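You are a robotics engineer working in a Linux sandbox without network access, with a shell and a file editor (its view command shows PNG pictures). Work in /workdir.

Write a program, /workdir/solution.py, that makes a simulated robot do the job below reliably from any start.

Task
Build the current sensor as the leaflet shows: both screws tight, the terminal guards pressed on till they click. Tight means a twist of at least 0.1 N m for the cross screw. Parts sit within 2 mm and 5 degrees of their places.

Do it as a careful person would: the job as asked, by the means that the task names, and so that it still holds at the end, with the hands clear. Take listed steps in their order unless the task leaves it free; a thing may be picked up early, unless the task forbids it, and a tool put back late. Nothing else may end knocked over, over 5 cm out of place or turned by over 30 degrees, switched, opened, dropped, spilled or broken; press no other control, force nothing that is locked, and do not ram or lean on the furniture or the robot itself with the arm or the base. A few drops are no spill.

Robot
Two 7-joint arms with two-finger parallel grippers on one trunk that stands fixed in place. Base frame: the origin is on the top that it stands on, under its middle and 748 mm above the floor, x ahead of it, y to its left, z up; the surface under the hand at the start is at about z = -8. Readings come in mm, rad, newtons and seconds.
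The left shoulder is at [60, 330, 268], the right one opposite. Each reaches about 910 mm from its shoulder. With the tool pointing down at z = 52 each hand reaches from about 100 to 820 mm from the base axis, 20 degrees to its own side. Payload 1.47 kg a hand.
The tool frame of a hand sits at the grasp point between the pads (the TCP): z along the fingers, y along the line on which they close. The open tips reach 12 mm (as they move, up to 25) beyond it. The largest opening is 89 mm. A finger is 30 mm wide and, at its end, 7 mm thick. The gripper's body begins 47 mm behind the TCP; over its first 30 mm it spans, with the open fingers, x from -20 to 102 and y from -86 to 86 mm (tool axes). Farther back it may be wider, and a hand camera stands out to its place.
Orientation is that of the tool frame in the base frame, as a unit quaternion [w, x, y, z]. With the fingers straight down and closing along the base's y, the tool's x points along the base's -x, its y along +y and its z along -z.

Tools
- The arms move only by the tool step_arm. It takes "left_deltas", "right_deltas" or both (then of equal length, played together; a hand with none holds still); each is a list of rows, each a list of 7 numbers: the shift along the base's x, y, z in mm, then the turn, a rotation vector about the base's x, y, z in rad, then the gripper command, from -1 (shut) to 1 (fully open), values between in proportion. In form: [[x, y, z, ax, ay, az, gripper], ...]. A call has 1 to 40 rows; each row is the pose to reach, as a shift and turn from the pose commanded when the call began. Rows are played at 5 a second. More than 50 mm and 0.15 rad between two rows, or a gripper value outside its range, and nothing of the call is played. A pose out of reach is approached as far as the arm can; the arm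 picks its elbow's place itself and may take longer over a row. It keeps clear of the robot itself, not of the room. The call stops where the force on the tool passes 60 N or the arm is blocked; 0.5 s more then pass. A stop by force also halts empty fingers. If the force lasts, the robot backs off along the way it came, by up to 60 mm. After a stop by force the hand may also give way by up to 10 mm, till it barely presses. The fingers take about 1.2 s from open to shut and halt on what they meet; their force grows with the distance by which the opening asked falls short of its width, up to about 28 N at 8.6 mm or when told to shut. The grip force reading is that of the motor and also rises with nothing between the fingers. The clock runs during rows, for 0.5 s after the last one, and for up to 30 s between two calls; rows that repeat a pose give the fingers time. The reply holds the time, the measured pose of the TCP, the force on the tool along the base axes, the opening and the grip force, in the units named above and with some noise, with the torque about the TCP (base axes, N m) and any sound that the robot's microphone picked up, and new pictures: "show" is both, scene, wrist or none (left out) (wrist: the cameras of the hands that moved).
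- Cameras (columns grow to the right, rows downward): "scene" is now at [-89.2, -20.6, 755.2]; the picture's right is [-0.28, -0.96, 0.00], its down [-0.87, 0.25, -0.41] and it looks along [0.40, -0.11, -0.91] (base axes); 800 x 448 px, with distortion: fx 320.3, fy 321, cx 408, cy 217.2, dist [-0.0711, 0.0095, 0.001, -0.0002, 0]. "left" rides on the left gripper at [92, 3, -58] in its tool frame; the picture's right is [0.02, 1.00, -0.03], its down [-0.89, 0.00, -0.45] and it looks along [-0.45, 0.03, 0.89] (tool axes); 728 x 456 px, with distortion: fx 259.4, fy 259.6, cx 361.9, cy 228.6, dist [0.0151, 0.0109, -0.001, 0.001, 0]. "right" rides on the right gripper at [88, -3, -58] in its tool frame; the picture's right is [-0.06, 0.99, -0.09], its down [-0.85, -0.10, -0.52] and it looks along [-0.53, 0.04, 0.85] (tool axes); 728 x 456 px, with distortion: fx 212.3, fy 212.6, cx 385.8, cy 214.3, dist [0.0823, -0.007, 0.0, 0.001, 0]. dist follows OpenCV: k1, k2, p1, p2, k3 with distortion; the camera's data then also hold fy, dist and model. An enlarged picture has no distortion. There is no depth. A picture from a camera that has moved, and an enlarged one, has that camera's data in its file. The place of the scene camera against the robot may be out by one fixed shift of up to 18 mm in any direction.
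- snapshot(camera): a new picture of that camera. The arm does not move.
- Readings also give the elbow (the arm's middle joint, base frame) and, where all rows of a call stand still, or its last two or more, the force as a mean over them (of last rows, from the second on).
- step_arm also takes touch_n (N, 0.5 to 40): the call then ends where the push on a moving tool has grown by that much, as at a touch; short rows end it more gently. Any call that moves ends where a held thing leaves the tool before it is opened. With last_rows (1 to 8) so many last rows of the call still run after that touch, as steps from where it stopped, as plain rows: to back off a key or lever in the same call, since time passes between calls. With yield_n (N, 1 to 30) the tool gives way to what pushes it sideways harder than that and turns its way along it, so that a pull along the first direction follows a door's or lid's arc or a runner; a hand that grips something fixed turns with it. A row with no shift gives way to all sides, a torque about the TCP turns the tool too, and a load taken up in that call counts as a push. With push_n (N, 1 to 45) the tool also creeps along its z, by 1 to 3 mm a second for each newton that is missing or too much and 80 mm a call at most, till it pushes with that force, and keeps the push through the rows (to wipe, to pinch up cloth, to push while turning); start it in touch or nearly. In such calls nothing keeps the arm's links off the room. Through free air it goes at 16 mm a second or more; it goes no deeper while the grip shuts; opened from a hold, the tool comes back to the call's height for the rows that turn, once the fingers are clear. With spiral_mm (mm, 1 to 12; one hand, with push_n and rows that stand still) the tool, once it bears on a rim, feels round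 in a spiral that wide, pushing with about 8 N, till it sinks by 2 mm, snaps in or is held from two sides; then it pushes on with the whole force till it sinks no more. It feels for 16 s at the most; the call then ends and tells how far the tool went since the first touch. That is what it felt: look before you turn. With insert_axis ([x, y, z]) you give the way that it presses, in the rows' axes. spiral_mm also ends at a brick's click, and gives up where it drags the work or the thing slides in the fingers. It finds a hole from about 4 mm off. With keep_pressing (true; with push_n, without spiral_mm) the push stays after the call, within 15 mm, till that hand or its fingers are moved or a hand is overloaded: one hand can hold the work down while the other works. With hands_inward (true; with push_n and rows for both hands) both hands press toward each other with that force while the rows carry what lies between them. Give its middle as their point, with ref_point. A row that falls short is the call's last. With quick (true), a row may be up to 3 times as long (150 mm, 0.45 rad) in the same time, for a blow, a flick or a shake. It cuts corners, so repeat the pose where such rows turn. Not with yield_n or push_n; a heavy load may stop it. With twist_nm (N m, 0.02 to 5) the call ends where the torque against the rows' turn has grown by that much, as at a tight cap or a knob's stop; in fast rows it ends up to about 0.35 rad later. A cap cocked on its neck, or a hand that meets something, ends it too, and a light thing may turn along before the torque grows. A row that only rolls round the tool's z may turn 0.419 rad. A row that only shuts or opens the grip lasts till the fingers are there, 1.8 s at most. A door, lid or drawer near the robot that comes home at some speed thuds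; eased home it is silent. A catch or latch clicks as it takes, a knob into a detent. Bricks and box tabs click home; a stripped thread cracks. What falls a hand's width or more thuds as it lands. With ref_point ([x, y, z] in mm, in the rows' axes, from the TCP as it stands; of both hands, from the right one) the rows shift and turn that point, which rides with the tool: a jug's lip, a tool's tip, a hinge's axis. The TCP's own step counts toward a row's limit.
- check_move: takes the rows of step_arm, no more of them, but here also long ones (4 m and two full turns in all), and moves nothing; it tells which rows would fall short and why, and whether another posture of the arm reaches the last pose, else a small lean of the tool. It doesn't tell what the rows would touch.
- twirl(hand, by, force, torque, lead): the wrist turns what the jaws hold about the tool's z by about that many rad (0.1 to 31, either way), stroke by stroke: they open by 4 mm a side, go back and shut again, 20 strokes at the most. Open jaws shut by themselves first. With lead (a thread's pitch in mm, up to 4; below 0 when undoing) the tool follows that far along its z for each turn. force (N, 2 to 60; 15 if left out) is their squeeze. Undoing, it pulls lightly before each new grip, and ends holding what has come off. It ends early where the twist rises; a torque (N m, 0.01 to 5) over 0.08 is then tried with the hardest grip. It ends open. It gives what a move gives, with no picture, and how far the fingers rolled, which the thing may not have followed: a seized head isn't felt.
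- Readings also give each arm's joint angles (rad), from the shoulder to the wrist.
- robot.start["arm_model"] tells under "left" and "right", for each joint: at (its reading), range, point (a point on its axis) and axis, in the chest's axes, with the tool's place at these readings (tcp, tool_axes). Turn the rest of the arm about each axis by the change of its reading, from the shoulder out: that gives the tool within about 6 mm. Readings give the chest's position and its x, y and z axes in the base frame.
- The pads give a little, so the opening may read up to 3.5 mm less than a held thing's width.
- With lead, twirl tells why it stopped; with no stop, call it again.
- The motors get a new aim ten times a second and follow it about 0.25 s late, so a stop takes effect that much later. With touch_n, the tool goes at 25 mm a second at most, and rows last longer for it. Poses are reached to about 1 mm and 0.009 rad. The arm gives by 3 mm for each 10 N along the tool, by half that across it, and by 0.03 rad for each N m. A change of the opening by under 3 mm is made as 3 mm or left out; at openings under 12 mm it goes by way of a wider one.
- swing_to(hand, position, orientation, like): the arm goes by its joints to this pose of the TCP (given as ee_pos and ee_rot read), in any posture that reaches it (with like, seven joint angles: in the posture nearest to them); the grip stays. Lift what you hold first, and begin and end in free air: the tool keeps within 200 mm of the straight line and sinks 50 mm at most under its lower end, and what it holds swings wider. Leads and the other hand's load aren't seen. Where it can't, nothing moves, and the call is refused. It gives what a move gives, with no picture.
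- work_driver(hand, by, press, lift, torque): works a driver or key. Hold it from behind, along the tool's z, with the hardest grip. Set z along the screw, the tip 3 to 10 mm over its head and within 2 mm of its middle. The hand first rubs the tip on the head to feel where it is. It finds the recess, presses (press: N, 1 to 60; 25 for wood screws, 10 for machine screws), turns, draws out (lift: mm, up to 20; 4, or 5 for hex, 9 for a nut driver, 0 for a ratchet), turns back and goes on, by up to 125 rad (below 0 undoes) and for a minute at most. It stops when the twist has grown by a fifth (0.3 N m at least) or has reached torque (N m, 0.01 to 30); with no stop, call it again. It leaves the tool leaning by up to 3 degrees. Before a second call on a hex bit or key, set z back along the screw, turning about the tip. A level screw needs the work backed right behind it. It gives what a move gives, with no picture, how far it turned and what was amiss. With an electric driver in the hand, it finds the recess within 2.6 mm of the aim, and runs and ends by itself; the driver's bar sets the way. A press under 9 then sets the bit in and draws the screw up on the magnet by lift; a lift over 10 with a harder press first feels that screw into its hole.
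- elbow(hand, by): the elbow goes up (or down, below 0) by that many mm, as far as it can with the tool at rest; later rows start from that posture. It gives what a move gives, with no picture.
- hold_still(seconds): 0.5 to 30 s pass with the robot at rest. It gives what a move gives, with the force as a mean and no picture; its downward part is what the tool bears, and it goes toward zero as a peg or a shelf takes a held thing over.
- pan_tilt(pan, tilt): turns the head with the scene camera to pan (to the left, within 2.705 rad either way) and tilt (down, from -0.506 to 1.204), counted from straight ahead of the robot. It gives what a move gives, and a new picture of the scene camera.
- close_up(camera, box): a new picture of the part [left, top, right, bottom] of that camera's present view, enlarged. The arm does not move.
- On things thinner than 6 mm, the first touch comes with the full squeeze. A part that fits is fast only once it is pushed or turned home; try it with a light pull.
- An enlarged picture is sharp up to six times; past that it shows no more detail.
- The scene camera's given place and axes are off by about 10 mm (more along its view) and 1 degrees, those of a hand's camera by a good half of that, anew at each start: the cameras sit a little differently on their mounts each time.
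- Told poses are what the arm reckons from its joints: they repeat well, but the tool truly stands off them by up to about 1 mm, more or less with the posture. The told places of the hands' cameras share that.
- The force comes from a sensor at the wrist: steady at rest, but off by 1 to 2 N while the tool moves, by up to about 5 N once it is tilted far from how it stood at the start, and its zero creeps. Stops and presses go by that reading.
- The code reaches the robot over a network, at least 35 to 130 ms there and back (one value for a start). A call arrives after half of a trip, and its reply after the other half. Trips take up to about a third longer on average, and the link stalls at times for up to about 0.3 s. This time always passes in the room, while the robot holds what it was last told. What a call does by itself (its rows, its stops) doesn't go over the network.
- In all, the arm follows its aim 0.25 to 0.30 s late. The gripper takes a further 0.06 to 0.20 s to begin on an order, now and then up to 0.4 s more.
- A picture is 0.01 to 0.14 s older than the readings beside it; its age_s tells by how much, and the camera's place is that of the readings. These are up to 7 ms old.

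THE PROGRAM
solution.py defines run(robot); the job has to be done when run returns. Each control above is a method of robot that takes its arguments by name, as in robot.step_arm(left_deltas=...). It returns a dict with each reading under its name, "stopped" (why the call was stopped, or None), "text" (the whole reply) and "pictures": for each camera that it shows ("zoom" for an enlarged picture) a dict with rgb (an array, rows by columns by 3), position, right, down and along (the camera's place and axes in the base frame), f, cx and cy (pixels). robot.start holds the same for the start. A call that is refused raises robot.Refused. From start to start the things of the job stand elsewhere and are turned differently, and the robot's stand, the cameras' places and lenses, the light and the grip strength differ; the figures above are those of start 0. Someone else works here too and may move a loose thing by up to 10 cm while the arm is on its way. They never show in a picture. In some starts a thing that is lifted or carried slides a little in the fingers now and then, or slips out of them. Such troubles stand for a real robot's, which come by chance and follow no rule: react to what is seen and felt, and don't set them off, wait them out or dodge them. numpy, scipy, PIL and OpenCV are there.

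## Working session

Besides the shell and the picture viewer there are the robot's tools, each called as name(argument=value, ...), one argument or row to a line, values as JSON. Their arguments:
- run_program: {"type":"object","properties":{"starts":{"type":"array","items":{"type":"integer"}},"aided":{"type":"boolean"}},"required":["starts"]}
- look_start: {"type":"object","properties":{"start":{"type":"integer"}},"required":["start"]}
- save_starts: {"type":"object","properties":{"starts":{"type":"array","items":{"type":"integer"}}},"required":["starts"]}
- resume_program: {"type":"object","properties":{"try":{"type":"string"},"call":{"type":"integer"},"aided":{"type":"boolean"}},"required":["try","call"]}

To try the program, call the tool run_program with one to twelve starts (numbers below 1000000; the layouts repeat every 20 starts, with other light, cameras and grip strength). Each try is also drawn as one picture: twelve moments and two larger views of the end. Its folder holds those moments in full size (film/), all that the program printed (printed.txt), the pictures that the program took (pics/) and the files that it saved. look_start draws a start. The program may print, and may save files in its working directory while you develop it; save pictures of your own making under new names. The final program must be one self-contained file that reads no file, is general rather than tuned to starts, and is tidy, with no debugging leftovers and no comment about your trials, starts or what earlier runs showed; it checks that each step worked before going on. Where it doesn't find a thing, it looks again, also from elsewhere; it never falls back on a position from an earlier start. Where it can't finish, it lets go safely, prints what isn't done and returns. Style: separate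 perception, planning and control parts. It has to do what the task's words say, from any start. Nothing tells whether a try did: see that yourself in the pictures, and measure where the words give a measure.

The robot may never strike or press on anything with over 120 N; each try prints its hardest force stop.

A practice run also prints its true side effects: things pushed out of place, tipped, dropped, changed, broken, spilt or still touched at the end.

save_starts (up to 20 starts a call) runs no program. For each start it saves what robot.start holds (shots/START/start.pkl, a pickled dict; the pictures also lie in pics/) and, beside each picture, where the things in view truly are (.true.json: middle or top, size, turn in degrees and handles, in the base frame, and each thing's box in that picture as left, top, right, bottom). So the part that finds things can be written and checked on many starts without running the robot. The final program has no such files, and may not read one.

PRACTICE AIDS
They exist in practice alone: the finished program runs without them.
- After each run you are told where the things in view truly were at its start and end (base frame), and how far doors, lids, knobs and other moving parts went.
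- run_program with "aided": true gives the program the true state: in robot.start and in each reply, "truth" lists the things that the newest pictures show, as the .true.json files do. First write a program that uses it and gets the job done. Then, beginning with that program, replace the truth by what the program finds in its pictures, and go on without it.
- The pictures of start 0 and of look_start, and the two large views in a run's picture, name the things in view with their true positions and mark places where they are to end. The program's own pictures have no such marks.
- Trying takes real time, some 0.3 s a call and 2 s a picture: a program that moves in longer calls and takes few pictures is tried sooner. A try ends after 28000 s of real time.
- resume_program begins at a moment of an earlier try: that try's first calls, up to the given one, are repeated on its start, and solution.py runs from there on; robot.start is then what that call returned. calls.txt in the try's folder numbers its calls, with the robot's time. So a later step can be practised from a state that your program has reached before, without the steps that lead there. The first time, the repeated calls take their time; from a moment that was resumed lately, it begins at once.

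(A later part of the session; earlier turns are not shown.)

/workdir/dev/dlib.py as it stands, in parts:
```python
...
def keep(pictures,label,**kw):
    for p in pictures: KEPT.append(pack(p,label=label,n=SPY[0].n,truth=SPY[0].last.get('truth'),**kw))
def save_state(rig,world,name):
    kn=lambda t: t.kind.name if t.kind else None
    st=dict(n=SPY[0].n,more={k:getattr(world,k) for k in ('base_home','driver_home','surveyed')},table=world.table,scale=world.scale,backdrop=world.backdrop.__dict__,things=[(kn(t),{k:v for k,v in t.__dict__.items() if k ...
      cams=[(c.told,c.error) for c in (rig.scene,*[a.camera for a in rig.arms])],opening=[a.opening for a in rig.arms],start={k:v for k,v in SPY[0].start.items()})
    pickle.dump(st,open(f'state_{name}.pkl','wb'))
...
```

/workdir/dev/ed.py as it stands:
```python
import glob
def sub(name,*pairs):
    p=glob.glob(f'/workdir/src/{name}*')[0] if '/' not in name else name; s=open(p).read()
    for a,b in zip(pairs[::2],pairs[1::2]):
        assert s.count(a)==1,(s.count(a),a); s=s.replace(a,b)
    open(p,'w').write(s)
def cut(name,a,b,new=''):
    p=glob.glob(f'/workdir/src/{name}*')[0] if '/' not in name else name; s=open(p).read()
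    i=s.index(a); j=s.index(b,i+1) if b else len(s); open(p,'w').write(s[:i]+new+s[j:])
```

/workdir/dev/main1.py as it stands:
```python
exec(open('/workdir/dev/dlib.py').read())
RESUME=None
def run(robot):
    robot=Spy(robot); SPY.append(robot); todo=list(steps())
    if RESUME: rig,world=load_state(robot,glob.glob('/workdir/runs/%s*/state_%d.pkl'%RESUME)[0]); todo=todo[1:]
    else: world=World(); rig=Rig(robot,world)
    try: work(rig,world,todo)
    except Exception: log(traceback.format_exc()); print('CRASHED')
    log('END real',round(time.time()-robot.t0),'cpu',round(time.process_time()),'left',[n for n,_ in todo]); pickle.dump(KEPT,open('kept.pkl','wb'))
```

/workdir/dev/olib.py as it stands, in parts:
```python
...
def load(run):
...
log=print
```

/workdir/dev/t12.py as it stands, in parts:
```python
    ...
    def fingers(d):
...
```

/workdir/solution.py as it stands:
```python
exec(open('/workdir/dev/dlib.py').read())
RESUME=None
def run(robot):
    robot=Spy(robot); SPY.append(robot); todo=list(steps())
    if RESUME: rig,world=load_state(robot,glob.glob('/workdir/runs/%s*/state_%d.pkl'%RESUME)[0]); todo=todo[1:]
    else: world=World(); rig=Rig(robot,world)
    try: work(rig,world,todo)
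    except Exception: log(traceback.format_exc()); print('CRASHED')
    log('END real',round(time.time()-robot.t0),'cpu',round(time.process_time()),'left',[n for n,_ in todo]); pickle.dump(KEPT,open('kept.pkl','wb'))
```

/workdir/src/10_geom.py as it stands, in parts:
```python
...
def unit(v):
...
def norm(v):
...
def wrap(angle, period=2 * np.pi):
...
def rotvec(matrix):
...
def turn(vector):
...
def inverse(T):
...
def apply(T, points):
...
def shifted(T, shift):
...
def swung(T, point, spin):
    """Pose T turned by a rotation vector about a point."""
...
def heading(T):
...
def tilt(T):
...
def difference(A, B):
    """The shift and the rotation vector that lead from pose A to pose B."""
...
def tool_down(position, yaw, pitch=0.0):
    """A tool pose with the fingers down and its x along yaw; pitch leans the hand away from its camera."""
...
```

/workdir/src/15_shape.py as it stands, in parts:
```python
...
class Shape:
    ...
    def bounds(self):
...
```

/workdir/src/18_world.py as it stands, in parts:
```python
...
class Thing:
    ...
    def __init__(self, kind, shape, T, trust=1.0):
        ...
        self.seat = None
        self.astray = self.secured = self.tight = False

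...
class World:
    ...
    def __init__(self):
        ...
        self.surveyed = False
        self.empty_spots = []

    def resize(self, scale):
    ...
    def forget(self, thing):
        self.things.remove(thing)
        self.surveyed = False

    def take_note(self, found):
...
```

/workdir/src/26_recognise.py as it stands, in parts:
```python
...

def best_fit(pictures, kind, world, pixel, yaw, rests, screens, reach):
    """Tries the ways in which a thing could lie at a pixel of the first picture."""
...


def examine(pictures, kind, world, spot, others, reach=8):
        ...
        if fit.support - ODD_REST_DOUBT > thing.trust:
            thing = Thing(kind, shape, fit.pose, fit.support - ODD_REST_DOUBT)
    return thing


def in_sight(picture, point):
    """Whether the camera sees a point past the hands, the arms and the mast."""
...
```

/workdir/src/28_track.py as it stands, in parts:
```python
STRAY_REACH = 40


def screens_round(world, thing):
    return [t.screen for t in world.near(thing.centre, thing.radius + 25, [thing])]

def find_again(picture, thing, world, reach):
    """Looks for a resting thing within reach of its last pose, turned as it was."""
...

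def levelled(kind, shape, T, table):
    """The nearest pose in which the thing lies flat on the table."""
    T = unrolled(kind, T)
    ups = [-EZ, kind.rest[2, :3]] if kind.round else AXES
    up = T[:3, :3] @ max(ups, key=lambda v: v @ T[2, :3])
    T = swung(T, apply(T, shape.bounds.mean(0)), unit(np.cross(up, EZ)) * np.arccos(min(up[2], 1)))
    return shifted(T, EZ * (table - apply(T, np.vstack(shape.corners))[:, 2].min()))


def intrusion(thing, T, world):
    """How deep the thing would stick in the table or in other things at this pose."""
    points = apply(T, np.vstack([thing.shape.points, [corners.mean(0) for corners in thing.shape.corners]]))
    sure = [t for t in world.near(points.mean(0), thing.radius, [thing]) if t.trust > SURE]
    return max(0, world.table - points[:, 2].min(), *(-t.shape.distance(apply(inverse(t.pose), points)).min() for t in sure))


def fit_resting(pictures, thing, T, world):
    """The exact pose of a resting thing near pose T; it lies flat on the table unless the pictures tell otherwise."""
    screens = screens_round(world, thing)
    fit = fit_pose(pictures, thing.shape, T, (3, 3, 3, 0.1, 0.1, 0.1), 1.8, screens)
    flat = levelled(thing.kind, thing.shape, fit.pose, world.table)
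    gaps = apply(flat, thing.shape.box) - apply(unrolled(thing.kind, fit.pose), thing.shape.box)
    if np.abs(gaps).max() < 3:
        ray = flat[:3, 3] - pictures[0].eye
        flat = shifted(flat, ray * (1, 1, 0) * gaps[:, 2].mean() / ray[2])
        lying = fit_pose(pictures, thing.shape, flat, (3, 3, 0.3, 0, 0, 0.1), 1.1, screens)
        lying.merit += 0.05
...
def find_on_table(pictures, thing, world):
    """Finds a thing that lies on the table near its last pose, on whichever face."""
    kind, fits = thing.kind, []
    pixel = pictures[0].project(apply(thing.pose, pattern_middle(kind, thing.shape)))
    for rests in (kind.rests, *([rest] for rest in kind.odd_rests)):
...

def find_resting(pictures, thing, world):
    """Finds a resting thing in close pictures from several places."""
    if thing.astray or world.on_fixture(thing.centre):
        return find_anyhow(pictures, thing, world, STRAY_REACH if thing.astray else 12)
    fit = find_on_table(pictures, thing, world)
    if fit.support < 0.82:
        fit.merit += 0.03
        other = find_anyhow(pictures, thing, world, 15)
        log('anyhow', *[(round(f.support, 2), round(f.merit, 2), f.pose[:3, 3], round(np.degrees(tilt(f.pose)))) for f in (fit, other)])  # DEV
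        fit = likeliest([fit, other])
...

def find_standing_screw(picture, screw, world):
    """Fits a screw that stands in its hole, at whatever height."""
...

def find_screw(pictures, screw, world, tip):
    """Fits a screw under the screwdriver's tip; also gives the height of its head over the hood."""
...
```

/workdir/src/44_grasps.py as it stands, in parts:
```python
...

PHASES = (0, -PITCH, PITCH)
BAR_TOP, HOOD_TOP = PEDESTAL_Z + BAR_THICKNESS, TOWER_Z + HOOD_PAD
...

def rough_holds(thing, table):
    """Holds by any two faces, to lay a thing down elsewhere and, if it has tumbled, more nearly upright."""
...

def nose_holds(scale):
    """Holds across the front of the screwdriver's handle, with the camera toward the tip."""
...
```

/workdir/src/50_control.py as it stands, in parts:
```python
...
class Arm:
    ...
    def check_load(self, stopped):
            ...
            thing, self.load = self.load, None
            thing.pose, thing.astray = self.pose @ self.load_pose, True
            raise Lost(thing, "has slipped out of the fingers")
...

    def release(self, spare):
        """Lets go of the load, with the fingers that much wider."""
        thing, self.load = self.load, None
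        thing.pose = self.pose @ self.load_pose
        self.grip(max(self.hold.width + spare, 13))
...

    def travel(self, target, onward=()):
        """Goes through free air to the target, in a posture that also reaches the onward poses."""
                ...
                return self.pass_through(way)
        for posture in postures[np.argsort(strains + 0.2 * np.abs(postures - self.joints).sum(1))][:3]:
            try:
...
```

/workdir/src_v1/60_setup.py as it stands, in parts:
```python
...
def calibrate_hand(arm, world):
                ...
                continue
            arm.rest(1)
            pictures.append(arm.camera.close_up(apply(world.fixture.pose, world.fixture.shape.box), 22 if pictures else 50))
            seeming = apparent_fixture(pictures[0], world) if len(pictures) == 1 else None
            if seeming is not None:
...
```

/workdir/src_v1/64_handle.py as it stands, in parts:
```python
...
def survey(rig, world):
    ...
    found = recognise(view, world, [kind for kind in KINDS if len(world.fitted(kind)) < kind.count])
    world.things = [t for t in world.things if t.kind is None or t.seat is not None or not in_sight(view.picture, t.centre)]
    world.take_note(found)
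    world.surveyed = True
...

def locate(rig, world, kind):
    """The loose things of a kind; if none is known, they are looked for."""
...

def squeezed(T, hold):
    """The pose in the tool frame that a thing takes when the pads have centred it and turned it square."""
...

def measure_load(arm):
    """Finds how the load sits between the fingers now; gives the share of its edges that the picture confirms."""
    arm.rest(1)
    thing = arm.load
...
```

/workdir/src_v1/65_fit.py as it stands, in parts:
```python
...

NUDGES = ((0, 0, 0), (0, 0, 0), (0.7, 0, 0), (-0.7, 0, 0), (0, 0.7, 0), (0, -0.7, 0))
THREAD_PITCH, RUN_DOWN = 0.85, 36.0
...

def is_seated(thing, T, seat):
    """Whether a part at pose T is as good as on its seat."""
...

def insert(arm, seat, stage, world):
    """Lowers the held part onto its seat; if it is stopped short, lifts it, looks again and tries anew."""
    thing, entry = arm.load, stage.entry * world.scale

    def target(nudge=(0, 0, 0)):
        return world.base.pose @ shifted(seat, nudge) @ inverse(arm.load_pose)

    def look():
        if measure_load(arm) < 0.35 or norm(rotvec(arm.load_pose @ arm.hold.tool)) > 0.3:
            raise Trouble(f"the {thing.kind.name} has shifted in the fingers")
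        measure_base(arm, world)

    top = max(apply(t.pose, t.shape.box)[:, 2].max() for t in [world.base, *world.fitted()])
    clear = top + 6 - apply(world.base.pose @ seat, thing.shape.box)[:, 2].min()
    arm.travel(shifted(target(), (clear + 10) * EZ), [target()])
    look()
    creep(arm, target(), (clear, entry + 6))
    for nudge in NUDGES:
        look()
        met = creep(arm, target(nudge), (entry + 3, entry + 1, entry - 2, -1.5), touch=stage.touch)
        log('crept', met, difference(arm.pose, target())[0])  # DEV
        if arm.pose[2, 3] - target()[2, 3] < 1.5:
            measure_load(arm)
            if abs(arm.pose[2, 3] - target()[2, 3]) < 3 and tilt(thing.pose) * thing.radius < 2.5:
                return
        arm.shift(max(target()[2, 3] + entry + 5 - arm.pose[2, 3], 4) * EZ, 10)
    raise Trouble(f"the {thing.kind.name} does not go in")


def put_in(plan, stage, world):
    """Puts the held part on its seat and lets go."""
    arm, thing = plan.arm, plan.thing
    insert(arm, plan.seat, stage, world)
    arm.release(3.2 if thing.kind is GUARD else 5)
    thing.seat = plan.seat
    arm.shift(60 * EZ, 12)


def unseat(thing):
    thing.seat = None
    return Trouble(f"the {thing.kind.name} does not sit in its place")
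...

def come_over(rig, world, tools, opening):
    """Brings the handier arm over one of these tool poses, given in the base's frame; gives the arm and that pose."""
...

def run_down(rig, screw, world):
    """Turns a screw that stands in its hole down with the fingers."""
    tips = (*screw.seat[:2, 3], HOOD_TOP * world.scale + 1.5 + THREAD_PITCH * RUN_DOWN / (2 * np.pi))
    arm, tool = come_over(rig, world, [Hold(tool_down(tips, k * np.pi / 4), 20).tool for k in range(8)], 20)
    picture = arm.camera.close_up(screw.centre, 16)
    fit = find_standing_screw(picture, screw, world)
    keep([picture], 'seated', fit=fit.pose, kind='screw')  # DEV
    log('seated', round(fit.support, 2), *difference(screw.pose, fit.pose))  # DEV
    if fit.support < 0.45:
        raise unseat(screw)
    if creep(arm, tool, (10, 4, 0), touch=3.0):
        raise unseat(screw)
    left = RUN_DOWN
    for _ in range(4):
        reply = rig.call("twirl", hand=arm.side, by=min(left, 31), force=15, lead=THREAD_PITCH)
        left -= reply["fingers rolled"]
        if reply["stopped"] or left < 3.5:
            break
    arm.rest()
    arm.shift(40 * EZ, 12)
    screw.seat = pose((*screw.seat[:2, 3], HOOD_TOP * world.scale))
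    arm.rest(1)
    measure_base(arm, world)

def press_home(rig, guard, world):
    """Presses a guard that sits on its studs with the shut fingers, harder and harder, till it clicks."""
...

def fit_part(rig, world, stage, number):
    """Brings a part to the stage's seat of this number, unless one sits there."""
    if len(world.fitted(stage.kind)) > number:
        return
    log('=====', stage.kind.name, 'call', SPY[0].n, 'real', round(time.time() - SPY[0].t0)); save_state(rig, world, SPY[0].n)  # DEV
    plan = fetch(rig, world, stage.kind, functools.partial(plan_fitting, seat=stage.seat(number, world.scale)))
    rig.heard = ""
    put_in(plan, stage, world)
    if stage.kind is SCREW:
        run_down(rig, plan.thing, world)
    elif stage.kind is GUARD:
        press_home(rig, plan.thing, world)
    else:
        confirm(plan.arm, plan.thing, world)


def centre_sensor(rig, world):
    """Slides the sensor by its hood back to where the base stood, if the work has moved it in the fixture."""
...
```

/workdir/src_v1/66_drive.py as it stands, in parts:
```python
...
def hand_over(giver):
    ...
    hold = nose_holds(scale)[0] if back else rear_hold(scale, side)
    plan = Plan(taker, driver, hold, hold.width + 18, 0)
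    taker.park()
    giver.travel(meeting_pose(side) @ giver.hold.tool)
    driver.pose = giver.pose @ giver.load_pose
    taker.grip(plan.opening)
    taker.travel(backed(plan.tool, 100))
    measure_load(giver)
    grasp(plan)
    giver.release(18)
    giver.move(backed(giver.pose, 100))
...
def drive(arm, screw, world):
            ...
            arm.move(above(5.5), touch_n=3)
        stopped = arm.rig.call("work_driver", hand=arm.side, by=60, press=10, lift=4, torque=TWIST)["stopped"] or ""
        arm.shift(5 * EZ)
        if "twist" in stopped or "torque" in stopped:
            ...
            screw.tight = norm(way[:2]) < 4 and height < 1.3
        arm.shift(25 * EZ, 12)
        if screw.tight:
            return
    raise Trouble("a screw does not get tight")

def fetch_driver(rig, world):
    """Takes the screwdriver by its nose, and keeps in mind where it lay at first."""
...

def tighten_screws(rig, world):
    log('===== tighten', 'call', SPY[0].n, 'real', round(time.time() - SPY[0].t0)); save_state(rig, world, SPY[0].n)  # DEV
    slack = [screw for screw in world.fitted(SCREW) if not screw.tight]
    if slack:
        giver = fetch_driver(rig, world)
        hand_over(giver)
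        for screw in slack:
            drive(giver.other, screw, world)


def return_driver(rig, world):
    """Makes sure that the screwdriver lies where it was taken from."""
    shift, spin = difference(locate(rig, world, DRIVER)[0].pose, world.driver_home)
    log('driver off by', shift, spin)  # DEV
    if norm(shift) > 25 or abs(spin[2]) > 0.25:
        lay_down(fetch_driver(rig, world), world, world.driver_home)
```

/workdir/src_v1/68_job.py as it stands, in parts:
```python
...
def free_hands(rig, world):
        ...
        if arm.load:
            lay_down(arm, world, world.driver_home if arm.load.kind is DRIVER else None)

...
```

```bash
cd /workdir/dev && cat > e3.py <<'E'
from ed import *
sub('18_','self.astray = self.secured','self.secured',
'''        self.empty_spots = []
''','''        self.empty_spots, self.strays = [], []
''','''        self.things.remove(thing)
        self.surveyed = False
''','''        """Gives a thing up for lost; if that was close to the sensor, it may lie on it."""
        self.things.remove(thing)
        self.surveyed = False
        if self.on_fixture(thing.centre, 30):
            self.strays.append(thing)
''')
sub('50_','thing.pose, thing.astray = self.pose @ self.load_pose, True','thing.pose = self.pose @ self.load_pose')
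sub('28_','STRAY_REACH = 40\n\n\n','','''def find_resting(pictures, thing, world):
    """Finds a resting thing in close pictures from several places."""
    if thing.astray or world.on_fixture(thing.centre):
        return find_anyhow(pictures, thing, world, STRAY_REACH if thing.astray else 12)
    fit = find_on_table(pictures, thing, world)
    if fit.support < 0.82:
        fit.merit += 0.03
        other = find_anyhow(pictures, thing, world, 15)
''','''def find_resting(pictures, thing, world, reach):
    """Finds a resting thing in close pictures from several places."""
    fit = find_on_table(pictures, thing, world)
    if fit.support < 0.82 or world.on_fixture(thing.centre):
        fit.merit += 0.03
        other = find_anyhow(pictures, thing, world, reach)
''','''    kind, fits = thing.kind, []
''','''    kind = thing.kind
    fits = [fit_resting(pictures, thing, best_place(pictures, thing.shape, thing.pose, 8, 4)[1], world)]
''')
cut('44_','def rough_holds','def nose_holds','''def quarter_turns(thing, up):
    """How often a thing with this side up must be tipped in the hand till it is upright."""
    wanted = max(((thing.kind.rest @ same)[2, :3] for same in thing.kind.symmetries), key=lambda v: v @ up)
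    width = np.ptp(thing.shape.bounds, axis=0) @ np.abs(np.cross(up, wanted))
    return 0 if up @ wanted > 0.9 else 1 if up @ wanted > -0.5 and width < WIDEST else 2


def landings(thing, across, up):
    """The ways to let go of a thing that is held along an axis: on a face or tipped toward it; each with a cost."""
    def rest(top):
        return pose(rotation=np.array([np.cross(across, top), across, top]))

    found = []
    for top in [thing.kind.rest[2, :3]] if thing.kind.round else [v for v in AXES if v @ across == 0 and v @ up > -0.5]:
        cost = 5 * quarter_turns(thing, top)
        if cost and thing.kind is BAR:
            found += [(1, turn(k * 0.4 * EX) @ rest(top)) for k in SIGNS if top[1]]
            continue
        found.append((cost, rest(top)))
        if top @ up < 0.3 and thing.kind.small:
            found.append((cost + 1, rest(rot(1.12 * unit(np.cross(up, top))) @ up)))
    return found


def rough_holds(thing, table):
    """Holds by any two faces, to lay a thing down elsewhere and, if it has tumbled, more nearly upright."""
    size, up = np.ptp(thing.shape.bounds, axis=0), thing.pose[2, :3]
    corners, holds = np.vstack(thing.shape.corners), []
    for across in (EY, -EY) if thing.kind.round else AXES:
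        width, down = abs(size @ across), unit(across * (across @ up) - up)
        if abs(across @ up) > 0.72 or width > WIDEST:
            continue
        face, along = cross_section(thing, across), np.cross(across, down)
        middle, length = (face.min(0) + face.max(0)) / 2, np.ptp(face @ along)
        slides = np.linspace(-1, 1, 7 if length > 50 else 5)
        for (cost, rest), slide, pitch in itertools.product(landings(thing, across, -down), slides, (0, -0.5, 0.5, 1.05)):
            tips = pose(middle, np.column_stack([along, across, down]) @ rot(pitch * EY))
            tips = shifted(tips, slide * (max(length / 2 - 7, 0) * along + 11.3 * tips[:3, 0]))
            top, ends = rest[2, :3], apply(tips, finger_ends(width, 5))
            if not -0.65 < np.arctan2(tips[:3, 0] @ top, -tips[:3, 2] @ top) < 1.15:
                continue
            floors = (up, table - thing.pose[2, 3]), (top, (corners @ top).min())
            deepest = min(7, *(((ends @ v).min() - floor) / max(-tips[:3, 2] @ v, 0.1) for v, floor in floors))
            for less in (0.2, 4, 8, 12):
                T = backed(tips, less - deepest)
                under_pad = box_distance(apply(inverse(T), face), (-12, -99, -99), (12, 99, -4)) < 2.5
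                if under_pad.sum() >= min(len(face), 8):
                    holds.append(Hold(T, width, cost + 1.5 * abs(slide) + abs(pitch) + 0.3 * less, rest))
    return holds


''')
sub('44_','''PHASES = (0''','''WIDEST = 60.0
PHASES = (0''')
cut('50_','    def travel(self','        for posture in postures','''    def ways(self, target, ahead):
        """The ways to the target that the arm can go from its posture, each with its strain from there on; best first."""
        planner = self.planner
        paths = [(planner.follow(self.joints, way + ahead), way) for way in planner.routes(self.pose, target)]
        return sorted(((planner.strain(path[len(way) - 1:]).max(), way) for path, way in paths if path is not None),
                      key=lambda option: option[0] + 0.05 * len(option[1]))

    def travel(self, target, onward=()):
        """Goes through free air to the target, in a posture that also reaches the onward poses."""
        planner = self.planner
        ahead = [T for a, b in zip([target, *onward], onward) for T in blend(a, b, 50, 0.25)]
        postures, strains = planner.postures([target, *ahead])
        bearable = np.inf if self.load else min(strains, default=np.inf) + 1.5
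        for strain, way in self.ways(target, ahead):
            if strain < bearable + 3 * (len(way) < 8) and self.reaches(way + ahead):
                return self.pass_through(way)
''')
sub('64_','''    world.things = [t for t in world.things if t.kind is None or t.seat is not None or not in_sight(view.picture, t.centre)]
''','''    world.things = [t for t in world.things if world.on_fixture(t.centre) or not in_sight(view.picture, t.centre)]
''')
cut('64_','def locate','def squeezed','''def search_sensor(rig, world, kind, poses):
    """Looks for a thing that may have fallen on the sensor, round one of these poses after the other."""
    for T in poses:
        thing = Thing(kind, world.shape(kind), T)
        thing.pose = shifted(T, (world.base.centre - thing.centre) * EZ)
        if look_closely(hover(rig, thing), thing, world, 40) > 0.62:
            world.take_note([thing])
            return


def locate(rig, world, kind):
    """The loose things of a kind; if none is known, they are looked for."""
    if not world.surveyed:
        survey(rig, world)
    while world.strays:
        stray = world.strays.pop()
        if sum(t.kind is stray.kind and t.trust > SURE for t in world.things) < stray.kind.count:
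            search_sensor(rig, world, stray.kind, [stray.pose])
    if not world.loose(kind):
        search(rig, world, kind)
    if not world.loose(kind):
        search_sensor(rig, world, kind, [world.base.pose @ pose(place) for place in box_corners((0, -70, 70), (-35, 35), [0])])
    if not world.loose(kind):
        world.surveyed, world.empty_spots = False, []
        raise Trouble(f"no {kind.name} is to be seen")
    return world.loose(kind)


def hover(rig, thing):
    """Brings a hand's camera over a thing, unless one is there; gives that arm."""
    for arm in rig.arms:
        if norm((arm.pose[:3, 3] - thing.centre)[:2]) < thing.radius + 15 and arm.pose[2, 2] < -0.8:
            return arm
    views = [(planner.effort(T, 0) + rig.random.uniform(0, 1), arm, T) for arm, planner in rig.planners.items()
             for T in (arm.view(thing.centre, yaw, 0.45, 160 + thing.radius) for yaw in np.arange(8) * np.pi / 4)
             if planner.hand_room(T)[0] > 15]
    if not views:
        raise Unreachable(f"no camera gets near the {thing.kind.name}")
    _, arm, T = min(views, key=first)
    arm.other.park()
    arm.travel(T)
    return arm


def pictures_around(arm, thing, margin):
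    """Close-ups of a thing from where the hand is and from two places beside that."""
    here, box = arm.pose, apply(thing.pose, thing.shape.box)
    pictures, side = [arm.camera.close_up(box, margin)], unit(here[:3, 1] * (1, 1, 0))
    for way in (side, -side, np.cross(side, EZ), np.cross(EZ, side)):
        planner, poses = arm.planner, blend(arm.pose, shifted(here, 45 * way + 5 * EZ), 46)
        if len(pictures) < 3 and planner.hand_room(poses).min() > 12 and planner.follow(arm.joints, poses) is not None:
            arm.play(poses)
            arm.rest(1)
            pictures.append(arm.camera.close_up(box, margin))
    return pictures


def measure_base(arm, world):
    picture = arm.camera.close_up(apply(world.base.pose, world.base.shape.box), 6)
    fit = find_base_again(picture, world)
    keep([picture], 'base', tool=arm.pose, prior=world.base.pose, fit=fit.pose)  # DEV
    log('base', round(fit.support, 2), difference(world.base.pose, fit.pose)[0], round(1e3 * difference(world.base.pose, fit.pose)[1][2]))  # DEV
    if fit.support > 0.4:
        world.move_base(pose(fit.pose[:3, 3], rot(heading(fit.pose) * EZ)))


def look_closely(arm, thing, world, reach=15):
    """Measures a resting thing and its neighbours; gives the share of its edges that the pictures confirm."""
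    arm.rest(1)
    if world.on_fixture(thing.centre):
        measure_base(arm, world)
    neighbours = world.near(thing.centre, thing.radius + 45, [thing, world.fixture, world.base, *world.fitted()])
    wide = arm.camera.close_up(apply(thing.pose, thing.shape.box), 55) if neighbours else None
    for other in neighbours:
        if share_in_view(wide, other) > 0.4:
            fit = find_again(wide, other, 7)
            log('neighbour', other.kind.name, round(fit.support, 2), difference(other.pose, fit.pose)[0])  # DEV
            other.pose = unrolled(other.kind, fit.pose) if fit.support > 0.45 else other.pose
    pictures = pictures_around(arm, thing, reach + 5)
    fit = find_resting(pictures, thing, world, reach)
    log('look', thing.kind.name, round(fit.support, 2), fit.pose[:3, 3], difference(thing.pose, fit.pose)[0], round(np.degrees(tilt(fit.pose))), 'views', len(pictures))  # DEV
    keep(pictures, 'look', fit=fit.pose, kind=thing.kind.name, prior=thing.pose, reach=reach, world=world_state(world))  # DEV
    if fit.support > 0.45:
        thing.pose, thing.trust = fit.pose, fit.support
    return fit.support


def make_sure_of(arm, thing, world):
    if look_closely(arm, thing, world) <= 0.45:
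        world.empty_spots.append((thing.kind, thing.centre))
        raise Lost(thing, "is not where it seemed to be")


def creep(arm, target, heights, direction=EZ, touch=5.0):
    """Nears the target in stages, making up for the arm's lag at each; tells whether it met something."""
    return any(arm.move(shifted(target, height * direction), touch_n=touch) for height in heights)


def take(plan, world, planning):
    """Picks a thing up; gives the plan as it stands after a close look, or None if there is none then."""
    arm, thing = plan.arm, plan.thing
    arm.other.park()
    arm.grip(plan.opening)
    arm.travel(backed(plan.tool, min(standoff(world, plan.tool, plan.opening, thing), 50 + thing.radius)), plan.way)
    make_sure_of(arm, thing, world)
    plan = None if burdens(world, thing) else planning({arm: arm.planner}, world, thing)
    if plan is None:
        return None
    log('plan', arm.side, round(plan.cost, 1), 'hold', plan.hold.tool[:3, 3], plan.hold.tool[:3, 2], 'open', round(plan.opening - plan.hold.width), 'to', plan.place[:3, 3], plan.place[2, :3], len(plan.way))  # DEV
    arm.grip(plan.opening)
    arm.travel(backed(plan.tool, 35), plan.way)
    arm.rest(1)
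    picture = arm.camera.close_up(apply(thing.pose, thing.shape.box), 6)
    fit = fit_pose([picture], *thing.screen, (1, 1, 0, 0, 0, 0.02), 1.5, screens_round(world, thing))
    keep([picture], 'near', fit=fit.pose, kind=thing.kind.name)  # DEV
    log('check', round(fit.support, 2), difference(thing.pose, fit.pose)[0])  # DEV
    if fit.support < 0.6 * thing.trust:
        raise Lost(thing, "has been moved")
    thing.pose = fit.pose
    world.homes.setdefault(thing.kind, thing.pose)
    grasp(plan)
    arm.move(backed(arm.pose, LIFT), 10)
    return plan


def grasp(plan):
    """Brings the open fingers round the thing and shuts them."""
    arm, thing = plan.arm, plan.thing
    creep(arm, plan.tool, (16, 6, 2, 0), -plan.tool[:3, 2])
    log('at grasp', difference(arm.pose, plan.tool)[0])  # DEV
    if norm(difference(arm.pose, plan.tool)[0]) < 2.5:
        arm.grip(0)
    if not max(plan.hold.width - 3.5, 1.5) < arm.gap < plan.hold.width + 2.5:
        arm.planner.setbacks.append((3, plan.tool))
        arm.grip(plan.opening)
        arm.move(backed(arm.pose, 40))
        raise Lost(thing, "did not come between the fingers")
    arm.load, arm.hold, arm.load_pose = thing, plan.hold, squeezed(inverse(arm.pose) @ thing.pose, plan.hold)


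''')
sub('28_','def find_again(picture, thing, world, reach)','def find_again(picture, thing, reach)')
cut('64_','def measure_load',None,'''def measure_load(arm, cameras=()):
    """Finds how the load sits between the fingers now; gives the share of its edges that the pictures confirm."""
    arm.rest(1)
    thing = arm.load
    thing.pose = arm.pose @ arm.load_pose
    pictures = [camera.close_up(apply(thing.pose, thing.shape.box), 8) for camera in (arm.camera, *cameras)]
    fit = find_in_hand(pictures, thing, arm.pose)
    keep(pictures, 'held', tool=arm.pose, prior=thing.pose, fit=fit.pose, kind=thing.kind.name)  # DEV
    log('held', round(fit.support, 2), difference(arm.load_pose, inverse(arm.pose) @ fit.pose)[0], (1e3 * difference(arm.load_pose, inverse(arm.pose) @ fit.pose)[1]).round(), 'at', (inverse(arm.pose) @ fit.pose)[:3, 3])  # DEV
    if fit.support > 0.4:
        thing.pose, arm.load_pose = fit.pose, inverse(arm.pose) @ fit.pose
    return fit.support


def set_down(arm, tool):
    """Lowers the load toward this tool pose till it bears on something, and lets go."""
    creep(arm, tool, (14, 4, -4), touch=3.0)
    log('laid down', arm.load.kind.name, tool[:3, 3], difference(arm.pose, tool)[0])  # DEV
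    thing = arm.load
    arm.release(10)
    arm.move(shifted(backed(arm.pose, 35), 10 * EZ), 15)
    thing.pose = levelled(thing.kind, thing.shape, thing.pose, arm.world.table)


def lay_down(arm, world, place=None):
    """Lays the load on the table, at the given pose or else on a free patch."""
    arm.other.park()
    arm.load.pose = arm.pose @ arm.load_pose
    places = [T for _, T in sorted(free_places(world, arm.load, arm.hold), key=first)]
    tools = [T @ arm.hold.tool for T in [place, *places] if T is not None]
    tools = [T for T in tools if arm.planner.effort(T, LIFT) < np.inf]
    if not tools:
        raise Unreachable(f"there is no place for the {arm.load.kind.name}")
    tool = next((T for T in tools if arm.ways(shifted(T, LIFT * EZ), [T])), tools[0])
    arm.travel(shifted(tool, LIFT * EZ), [tool])
    set_down(arm, tool)


def make_way(rig, world, things):
    """Lays one of the things, or a part that lies on or next to it, on a free patch of the table."""
    movable = [t for stage in STAGES for t in world.loose(stage.kind)] + things
    on_top = [t for thing in things for t in burdens(world, thing)]
    nearby = [t for thing in things for t in sorted(world.near(thing.centre, thing.radius + 15, things),
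                                                    key=lambda t, thing=thing: norm(t.centre - thing.centre) - t.radius)]
    for thing in on_top + things + nearby:
        plan = plan_moving(rig.planners, world, thing) if thing in movable and not burdens(world, thing) else None
        log('make way', thing.kind and thing.kind.name, thing.centre, plan and plan.cost)  # DEV
        if plan:
            if plan := take(plan, world, plan_moving):
                lay_down(plan.arm, world, plan.place)
            return
    make_sure_of(hover(rig, things[0]), things[0], world)


def fetch(rig, world, kind, planning):
    """Takes a thing of this kind in hand, first one that lies on the sensor; gives the plan that was followed."""
    for _ in range(6):
        things = locate(rig, world, kind)
        things = [t for t in things if world.on_fixture(t.centre)] or things
        plans = [planning(rig.planners, world, thing) for thing in things if not burdens(world, thing)]
        log('plans', [p and (p.arm.side, round(float(p.cost), 1), p.thing.centre.round().tolist()) for p in plans], 'cpu', round(time.process_time()))  # DEV
        plan = cheapest(p for p in plans if p and p.thing.trust > SURE) or cheapest(plans)
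        if plan is None:
            make_way(rig, world, things)
        elif plan := take(plan, world, planning):
            return plan
    world.empty_spots.append((kind, things[0].centre))
    raise Lost(things[0], "lies where no hand gets at it")
''')
cut('65_','NUDGES =','def is_seated','''NUDGES = [radius * rot(angle * EZ) @ EX for radius, angles in ((0, (0, 0)), (0.8, (0, 4, 2, 6)), (1.5, (1, 5, 3, 7)))
          for angle in np.multiply(angles, np.pi / 4)]


''')
cut('65_','def insert','def come_over','''def insert(arm, seat, stage, world):
    """Lowers the held part onto its seat; if it is stopped short, lifts it, looks again and tries anew."""
    thing, entry = arm.load, stage.entry * world.scale

    def target(nudge=(0, 0, 0)):
        return world.base.pose @ shifted(seat, nudge) @ inverse(arm.load_pose)

    def look():
        if measure_load(arm) < 0.3 or norm(rotvec(arm.load_pose @ arm.hold.tool)) > 0.3:
            raise Trouble(f"the {thing.kind.name} has shifted in the fingers")
        measure_base(arm, world)

    top = max(apply(t.pose, t.shape.box)[:, 2].max() for t in [world.base, *world.fitted()])
    clear = top + 6 - apply(world.base.pose @ seat, thing.shape.box)[:, 2].min()
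    arm.travel(shifted(target(), (clear + 10) * EZ), [target()])
    if thing.kind is not HOOD:
        look()
        creep(arm, target(), (clear, entry + 6))
    for nudge in NUDGES:
        if thing.kind is HOOD:
            arm.travel(shifted(target(-65 * EY), (clear + 10) * EZ))
            look()
            arm.move(shifted(target(), clear * EZ), 20)
        else:
            look()
        met = creep(arm, target(nudge), (entry + 3, entry + 1, entry - 2, -1.5), touch=stage.touch)
        log('crept', met, difference(arm.pose, target())[0])  # DEV
        if arm.pose[2, 3] - target()[2, 3] < 1.5:
            measure_load(arm)
            if abs(arm.pose[2, 3] - target()[2, 3]) < 3 and tilt(thing.pose @ inverse(seat)) * thing.radius < 2.5:
                return
        arm.shift(max(target()[2, 3] + entry + 5 - arm.pose[2, 3], 4) * EZ, 10)
    raise Trouble(f"the {thing.kind.name} does not go in")


def put_in(plan, stage, world):
    """Puts the held part on its seat and lets go."""
    arm, thing, seat = plan.arm, plan.thing, inverse(world.base.pose) @ plan.place
    insert(arm, seat, stage, world)
    arm.release(3.2 if thing.kind is GUARD else 5)
    thing.seat = seat
    arm.shift(60 * EZ, 12)


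def unseat(thing):
    thing.seat, thing.secured = None, False
    return Trouble(f"the {thing.kind.name} does not sit in its place")


def confirm(rig, thing, world):
    """Makes sure that a part has stayed on its seat."""
    arm = hover(rig, thing)
    arm.rest(1)
    measure_base(arm, world)
    picture = arm.camera.close_up(apply(thing.pose, thing.shape.box), 8)
    fit = fit_pose([picture], *thing.screen, (0.5, 0.5, 0.5, 0.02, 0.02, 0.02), 1.5, screens_round(world, thing))
    keep([picture], 'seated', prior=thing.pose, fit=fit.pose, kind=thing.kind.name)  # DEV
    log('seated', round(fit.support, 2), *difference(thing.pose, fit.pose))  # DEV
    if fit.support < 0.55 or not is_seated(thing, fit.pose, world):
        if look_closely(arm, thing, world) < 0.4 or not is_seated(thing, thing.pose, world):
            raise unseat(thing)


''')
cut('65_','def is_seated','def insert','''def is_seated(thing, T, world):
    """Whether a part at pose T is as good as on its seat."""
    seat = apply(world.base.pose @ thing.seat, thing.shape.box)
    gaps = cdist(apply(T, thing.shape.box), seat).min(1)
    upright = quarter_turns(thing, T[2, :3]) == 0
    return upright and norm(apply(T, thing.shape.box).mean(0) - seat.mean(0)) < 2.0 and gaps.max() < 3.5


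''')
cut('65_','def run_down','def press_home','''def run_down(rig, screw, world):
    """Turns a screw that stands in its hole down with the fingers."""
    seat = pose((*screw.seat[:2, 3], HOOD_TOP * world.scale))
    arm, tool = come_over(rig, world, [seat @ Hold(tool_down(2.8 * EZ, k * np.pi / 4), 20).tool for k in range(8)], 20)
    left, stopped = 36.0, "the fingers met something" if creep(arm, tool, (14, 6, 0), touch=3.0) else None
    while left > 3.5 and not stopped:
        reply = rig.call("twirl", hand=arm.side, by=min(left, 31), force=15, lead=0.25)
        left, stopped = left - max(reply["fingers rolled"], 5), reply["stopped"]
    arm.rest()
    arm.shift(40 * EZ, 12)
    arm.rest(1)
    measure_base(arm, world)
    pictures = pictures_around(arm, screw, 10)
    fit, height = find_standing_screw(pictures, screw, world)
    keep(pictures, 'seated', fit=fit.pose, kind='screw')  # DEV
    log('seated', round(fit.support, 2), round(height, 1), fit.pose[:3, 3] - screw_hole(screw, world))  # DEV
    if fit.support < 0.4 or norm((fit.pose[:3, 3] - screw_hole(screw, world))[:2]) > 3:
        raise unseat(screw)
    screw.seat = shifted(seat, height * EZ)


''')
cut('28_','def find_standing_screw','def find_screw(','''def find_standing_screw(pictures, screw, world):
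    """Fits a screw that stands in its hole; also gives the height of its head over the hood."""
    hole = screw_hole(screw, world)
    fit = max((fit_pose(pictures, screw.shape, pose(hole + height * EZ), (1, 1, 1, 0.02, 0.02, 0), 1.5,
                        screens_round(world, screw)) for height in range(7)), key=lambda f: f.support)
    return fit, fit.pose[2, 3] - hole[2]


''')
cut('65_','def fit_part','def centre_sensor','''def fit_part(rig, world, stage, number):
    """Brings a part to the stage's seat of this number, unless one sits there, and secures it."""
    seat = stage.seat(number, world.scale)
    if not world.fitted_at(stage.kind, seat):
        log('=====', stage.kind.name, 'call', SPY[0].n, 'real', round(time.time() - SPY[0].t0)); save_state(rig, world, SPY[0].n)  # DEV
        plan = fetch(rig, world, stage.kind, functools.partial(plan_fitting, seat=seat))
        rig.heard = ""
        put_in(plan, stage, world)
    thing = world.fitted_at(stage.kind, seat)
    if not thing.secured:
        {SCREW: run_down, GUARD: press_home}.get(stage.kind, confirm)(rig, thing, world)
        thing.secured = True


''')
sub('66_','''    plan = Plan(taker, driver, hold, hold.width + 18, 0)
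    taker.park()
    giver.travel(meeting_pose(side) @ giver.hold.tool)
    driver.pose = giver.pose @ giver.load_pose
    taker.grip(plan.opening)
    taker.travel(backed(plan.tool, 100))
    measure_load(giver)
    grasp(plan)
''','''    plan = Plan(taker, driver, hold, hold.width + 18)
    taker.park()
    giver.travel(meeting_pose(side) @ inverse(giver.load_pose))
    taker.grip(plan.opening)
    taker.travel(backed(meeting_pose(side) @ hold.tool, 100))
    for _ in range(3):
        measure_load(giver, [taker.camera])
        shift, spin = difference(driver.pose, meeting_pose(side))
        if norm(shift) < 6 and norm(spin) < 0.06:
            break
        giver.move(meeting_pose(side) @ inverse(giver.load_pose), touch_n=5)
        driver.pose = giver.pose @ giver.load_pose
    grasp(plan)
''','''    measure_load(arm)
    measure_base(arm, world)
''','''    arm.rest(1)
    measure_base(arm, world)
''','''        stopped = arm.rig.call("work_driver", hand=arm.side, by=60, press=10, lift=4, torque=TWIST)["stopped"] or ""
''','''        wrist = arm.joints[6]
        stopped = arm.rig.call("work_driver", hand=arm.side, by=60, press=10, lift=4, torque=TWIST)["stopped"] or ""
        arm.check_load(stopped)
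''','''        arm.shift(25 * EZ, 12)
''','''        arm.shift(25 * EZ, 12)
        arm.roll_wrist(wrist)
''')
cut('66_','def fetch_driver',None,'''def tighten_screws(rig, world):
    log('===== tighten', 'call', SPY[0].n, 'real', round(time.time() - SPY[0].t0)); save_state(rig, world, SPY[0].n)  # DEV
    slack = [screw for screw in world.fitted(SCREW) if not screw.tight]
    if slack:
        giver = fetch(rig, world, DRIVER, plan_handing).arm
        hand_over(giver)
        for screw in slack:
            drive(giver.other, screw, world)


def return_driver(rig, world):
    """Makes sure that the screwdriver lies where it was taken from."""
    survey(rig, world)
    driver, home = locate(rig, world, DRIVER)[0], Thing(DRIVER, world.shape(DRIVER), world.homes[DRIVER])
    log('driver off by', driver.centre - home.centre, bearing(driver) - bearing(home))  # DEV
    if norm(driver.centre - home.centre) > 25 or abs(wrap(bearing(driver) - bearing(home))) > 0.25:
        lay_down(fetch(rig, world, DRIVER, plan_returning).arm, world, home.pose)
''')
sub('50_','''    def release(self''','''    def roll_wrist(self, angle):
        """Turns the last joint to this angle."""
        here, axes = self.pose, self._planner.chain.forward(self.joints)[2]
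        spin = (angle - self.joints[6]) * np.sign(axes[0, 6] @ here[:3, 2])
        self.play([here @ turn(part * EZ) for part in np.linspace(0, spin, int(abs(spin) / 0.14) + 2)[1:]])

    def release(self''')
sub('68_','world.driver_home if arm.load.kind is DRIVER else None','world.homes[DRIVER] if arm.load.kind is DRIVER else None','tries=7','tries=12')
sub('/workdir/dev/dlib.py','''def save_state(rig,world,name):
    kn=lambda t: t.kind.name if t.kind else None
    st=dict(n=SPY[0].n,more={k:getattr(world,k) for k in ('base_home','driver_home','surveyed')},table=world.table,scale=world.scale,backdrop=world.backdrop.__dict__,things=[(kn(t),{k:v for k,v in t.__dict__.items() if k not in('kind','shape')}) for t in world.things],
''','''def world_state(world):
    kn=lambda t: t.kind.name if t.kind else None
    return dict(more={k:getattr(world,k) for k in ('base_home','homes','surveyed')},table=world.table,scale=world.scale,things=[(kn(t),{k:v for k,v in t.__dict__.items() if k not in('kind','shape')}) for t in world.things])
def save_state(rig,world,name):
    st=dict(n=SPY[0].n,backdrop=world.backdrop.__dict__,**world_state(world),
''')
E
python3 e3.py && cat >> olib.py <<'E'
def make_world(st):
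    world=World(); world.__dict__.update(st.get('more',{})); world.table=st['table']; world.resize(st['scale'])
    if 'backdrop' in st: world.backdrop.__dict__.update(st['backdrop'])
    for i,(k,d) in enumerate(st['things']):
        if i>1: kind=next(x for x in KINDS if x.name==k); world.things.append(Thing(kind,world.shape(kind),None))
        world.things[i].__dict__.update(d)
    return world
def offline(run,n=None):
    fs=sorted(glob.glob(f'/workdir/runs/{run}*/state_*'),key=lambda f:int(f.split('_')[-1][:-4])); f=fs[0] if n is None else min(fs,key=lambda f:abs(int(f.split('_')[-1][:-4])-n))
    st=pickle.load(open(f,'rb')); world=make_world(st)
    class R: start=st['start']
    rig=Rig(R,world)
    for c,(t,e) in zip((rig.scene,*[a.camera for a in rig.arms]),st['cams']): c.told,c.error=t,e
    return rig,world
E
cat > t18.py <<'E'
exec(open('/workdir/dev/olib.py').read())
def d(p): return p and f"{p.arm.side[0]}{p.cost:.1f}"
for a in sys.argv[1:]:
    run,_,n=a.partition(':'); rig,world=offline(run,int(n) if n else None); out=[]
    for stage in STAGES:
        for t in world.loose(stage.kind):
            t0=time.time(); seat=stage.seat(len(world.fitted(stage.kind)),world.scale); p=plan_fitting(rig.planners,world,t,seat); s=f'{t.kind.name[-5:]} {d(p)}'
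            if not p:
                m=plan_moving(rig.planners,world,t); s+=f' {t.centre.round()} up{t.pose[2,:3]} mv {d(m)} {m and m.place[2,:3]}'
            out.append(s+f' ({time.time()-t0:.0f}s)')
            t.seat=seat; t.pose=world.base.pose@seat
    for t in world.loose(DRIVER): out.append(f'driver {d(plan_handing(rig.planners,world,t))}')
    print(a,'; '.join(out),flush=True)
E
export OMP_NUM_THREADS=1; (python3 t18.py 028_start100 028_start101 028_start102 028_start106:189 > /tmp/a.txt 2>&1 & python3 t18.py 028_start103 028_start104 028_start105 028_start107 > /tmp/b.txt 2>&1; wait); cat /tmp/a.txt /tmp/b.txt
```

```text
028_start100 
028_start101 
028_start102 
028_start106:189 bar None [289. 408.  -4.] up[-0.01  0.    1.  ] mv None None (0s); bar None [418. 400.  -2.] up[-0.03 -0.01  1.  ] mv None None (0s); bar l3.8 (1s); block l3.3 (1s); block l2.6 (1s); block l2.6 (1s); board l2.0 (1s); hood l2.6 (1s); screw r5.1 (4s); guard l2.1 (1s); guard r2.2 (1s); driver l2.5
028_start103 
028_start104 
028_start105 
028_start107 
```

```bash
cd /workdir/dev && cat > e4.py <<'E'
from ed import *
cut('28_','def levelled','def intrusion','')
sub('28_','''    flat = levelled(thing.kind, thing.shape, fit.pose, world.table)
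    gaps = apply(flat, thing.shape.box) - apply(unrolled(thing.kind, fit.pose), thing.shape.box)
    if np.abs(gaps).max() < 3:
        ray = flat[:3, 3] - pictures[0].eye
        flat = shifted(flat, ray * (1, 1, 0) * gaps[:, 2].mean() / ray[2])
''','''    flat = flattened(thing.kind, thing.shape, fit.pose, world.table, pictures[0].eye)
    if flat is not None:
''')
sub('26_','''def best_fit(''','''def levelled(kind, shape, T, table):
    """The nearest pose in which the thing lies flat on the table."""
    T = unrolled(kind, T)
    ups = [-EZ, kind.rest[2, :3]] if kind.round else AXES
    up = T[:3, :3] @ max(ups, key=lambda v: v @ T[2, :3])
    T = swung(T, apply(T, shape.bounds.mean(0)), unit(np.cross(up, EZ)) * np.arccos(min(up[2], 1)))
    return shifted(T, EZ * (table - apply(T, np.vstack(shape.corners))[:, 2].min()))


def flattened(kind, shape, T, table, eye):
    """The pose flat on the table that looks like T from eye; None if T lies clearly higher."""
    flat = levelled(kind, shape, T, table)
    drops = (apply(unrolled(kind, T), shape.box) - apply(flat, shape.box))[:, 2]
    ray = flat[:3, 3] - eye
    return shifted(flat, -ray * (1, 1, 0) * drops.mean() / ray[2]) if drops.max() < 3 else None


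def best_fit(''','''            thing = Thing(kind, shape, fit.pose, fit.support - ODD_REST_DOUBT)
    return thing
''','''            thing = Thing(kind, shape, fit.pose, fit.support - ODD_REST_DOUBT)
    flat = flattened(kind, shape, thing.pose, world.table, crops[0].eye)
    thing.pose = thing.pose if flat is None else flat
    return thing
''')
E
python3 e4.py; sed -i 's/f=fs\[0\] if n is None/f=fs[1] if n is None/' olib.py
export OMP_NUM_THREADS=1; (python3 t18.py 028_start100 028_start101 028_start102 > /tmp/a.txt 2>&1 & python3 t18.py 028_start103 028_start104 028_start105 028_start107 > /tmp/b.txt 2>&1; wait); cat /tmp/a.txt /tmp/b.txt | sed 's/ ([01]s)//g'
```

```text
028_start100 core l4.0; core l8.4; bar r3.0; bar l3.8; bar r2.6; block None [423. -70.  -1.] up[ 0.   -0.01  1.  ] mv l7.4 [0. 0. 1.] (4s); block r6.4 (2s); block None [78. 42. -1.] up[0.   0.01 1.  ] mv l4.3 [0. 0. 1.] (2s); board r1.9; hood r4.7; screw r4.1; screw l5.0; guard l2.5; guard l3.3; driver l2.3
028_start101 core None [136. 241.   8.] up[-0. -0.  1.] mv r4.4 [0. 0. 1.] (4s); core l2.5; bar l4.2; bar l0.8; bar l3.6; block l4.1; block None [512. 215.   3.] up[ 0. -0.  1.] mv l4.1 [0. 0. 1.] (2s); block l2.1; board r7.5 (2s); hood r2.2; screw None [365.  51.   1.] up[-0.97  0.    0.25] mv l4.1 [-0.97  0.    0.25]; screw None [ 262. -126.    1.] up[-0.97 -0.    0.25] mv l9.9 [-0.97  0.    0.25]; guard l3.2; guard r4.7; driver l2.7
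028_start102 core l7.6; bar l2.4; bar l10.2; bar None [357. 306.  -4.] up[-0.02 -0.31  0.95] mv None None; block r2.1 (2s); block l3.3; block l5.4; board l2.4; hood l1.9; screw l3.2; screw None [223. 262.  -3.] up[-0.97  0.    0.25] mv r4.1 [-0.97  0.    0.25] (3s); guard l3.4; guard r2.0 (2s); driver r3.0
028_start103 core l4.2; core l6.4 (2s); bar l3.0; bar l3.4; bar l5.3; block l2.1; block l2.3; block l3.8; hood l3.3; screw None [ 315. -162.   -4.] up[-0.97  0.    0.24] mv None None; screw None [ 340. -101.   -4.] up[-0.97  0.    0.25] mv None None; guard l2.5; guard l3.8; driver r3.1
028_start104 core l3.8; core l2.3; bar r2.9; bar l3.8; bar l0.7; block l3.6; block l2.3; block l3.6; board l2.3; hood r2.3; screw l3.6; screw l3.9; guard None [ 149. -263.   -0.] up[-0.01  0.02  1.  ] mv l6.0 [0. 0. 1.] (4s); guard l4.4; driver l2.7
028_start105 core l3.6; core l3.4; bar l2.1; bar None [377. 191.  -5.] up[0.03 0.14 0.99] mv None None; bar l2.4; block l1.9; block r2.1 (2s); block r1.9; board r8.2 (2s); hood l3.1; screw l3.3; screw l4.6; guard r5.9 (2s); guard l3.1; driver l2.4
028_start107 core r2.2 (2s); core r1.8; bar None [373. 376.  -3.] up[0.   0.06 1.  ] mv None None; bar l3.6; bar l1.8; block l2.4; block None [102.  36.   4.] up[-0.01  0.    1.  ] mv r3.7 [0. 0. 1.] (3s); block l5.5; board l2.8; hood None [ 474. -172.    9.] up[-0.01 -0.01  1.  ] mv r4.1 [0. 0. 1.] (4s); screw l4.0; screw None [ 273. -114.    2.] up[-0.97 -0.    0.25] mv l5.0 [-0.97  0.    0.25]; guard l3.2; driver l2.4
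```

```bash
cd /workdir/dev && cat > t19.py <<'E'
exec(open('/workdir/dev/olib.py').read())
run,_,n=sys.argv[1].partition(':'); rig,world=offline(run,int(n) if n else None); xy=np.array(list(map(float,sys.argv[2:4])))
t=min(world.things[2:],key=lambda t:norm(t.centre[:2]-xy)); stage=next(s for s in STAGES if s.kind is t.kind); seat=stage.seat(0,world.scale)
print(t.kind.name,t.centre,'low',apply(t.pose,np.vstack(t.shape.corners))[:,2].min()-world.table,'near',[(o.kind and o.kind.name) for o in world.near(t.centre,t.radius+10,[t])])
H=fitting_holds(t,world.scale); F=free_holds(world,t,H); R=rough_holds(t,world.table); print(len(H),len(F),'rough',len(R),len(free_holds(world,t,R)))
if not F:
    for h in H[:4]: T=t.pose@h.tool; print(' room',round(finger_room(world,T,h.width,h.width+5,[t]),1),'standoff',standoff(world,T,h.width+5,t))
for c,h,o in F[:2]:
  for arm,pl in rig.planners.items():
    tool=t.pose@h.tool; e=pl.effort(tool,60); L=pl.holding(h.width,t,inverse(h.tool)); s=f' {arm.side} {e:.1f}'
    if e<99:
      for same in t.kind.symmetries[:2]:
        end=world.base.pose@seat@same@h.tool; ws=list(L.routes(backed(tool,LIFT),shifted(end,35*EZ)))
        s+=f' | put {pl.effort(end,50):.1f} room {L.hand_room([backed(tool,LIFT),shifted(end,35*EZ)])} routes {[len(w) for w in ws]} {L.carriage(tool,end)[0]:.1f}'
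    print(s)
E
python3 t19.py 028_start101 512 215; python3 t19.py 028_start107 474 -172;python3 t19.py 028_start101 136 241; python3 t19.py 028_start100 423 -70; python3 t19.py 028_start103 315 -162; python3 t19.py 028_start105 377 191;python3 t19.py 028_start107 373 376
```

```text
sensing block [511.83 214.53   3.48] low -0.17085218144252678 near []
4 0 rough 177 13
 room 33.9 standoff 0
 room 33.9 standoff 0
 room 37.8 standoff 0
 room 37.8 standoff 0
hood [ 474.09 -171.94    9.07] low 0.11381533249257547 near ['terminal guard']
6 0 rough 297 24
 room 17.4 standoff 0
 room 17.4 standoff 0
 room 22.7 standoff 0
 room 22.7 standoff 0
core [135.87 240.6    8.29] low -0.058732094044231076 near []
4 0 rough 498 27
 room 99 standoff 0
 room 99 standoff 0
 room 99 standoff 0
 room 99 standoff 0
sensing block [422.94 -69.87  -0.62] low -0.3072952728140299 near [None, None, 'screwdriver']
4 0 rough 142 12
 room -4.1 standoff 130
 room -4.1 standoff 130
 room -2.0 standoff 130
 room -2.0 standoff 130
screw [ 314.51 -162.07   -4.04] low -0.056581912276762125 near ['board rack']
1 0 rough 22 0
 room -2.3 standoff 130
bar [377.39 190.96  -4.99] low -2.9808853115565954 near [None, 'bar rack', 'bar', 'core']
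16 0 rough 0 0
 room -1.5 standoff 130
 room -1.4 standoff 130
 room -1.4 standoff 130
 room -1.4 standoff 130
bar [372.61 375.93  -2.79] low -2.559417957664148 near ['bar rack', 'bar']
16 0 rough 0 0
 room 5.2 standoff 130
 room 20.6 standoff 130
 room 5.2 standoff 130
 room 20.6 standoff 130
```

```bash
cd /workdir/dev && cat > e5.py <<'E'
from ed import *
sub('26_','''    thing.pose = thing.pose if flat is None else flat
''','''    sunk, ray = max(world.table - apply(thing.pose, np.vstack(shape.corners))[:, 2].min(), 0), crops[0].eye - thing.centre
    thing.pose = shifted(thing.pose, sunk * ray / ray[2]) if flat is None else flat
''')
E
python3 e5.py; cd ..; cat src/*.py > /tmp/all.py; python3 -m pyflakes /tmp/all.py 2>&1 | grep -v "'log'\|'keep'\|SPY\|'time'\|save_state\|traceback" | head; cmp solution.py dev/main1.py; rm -rf runs/0[012]*/pics
```

```text
python3.13: No module named pyflakes
```

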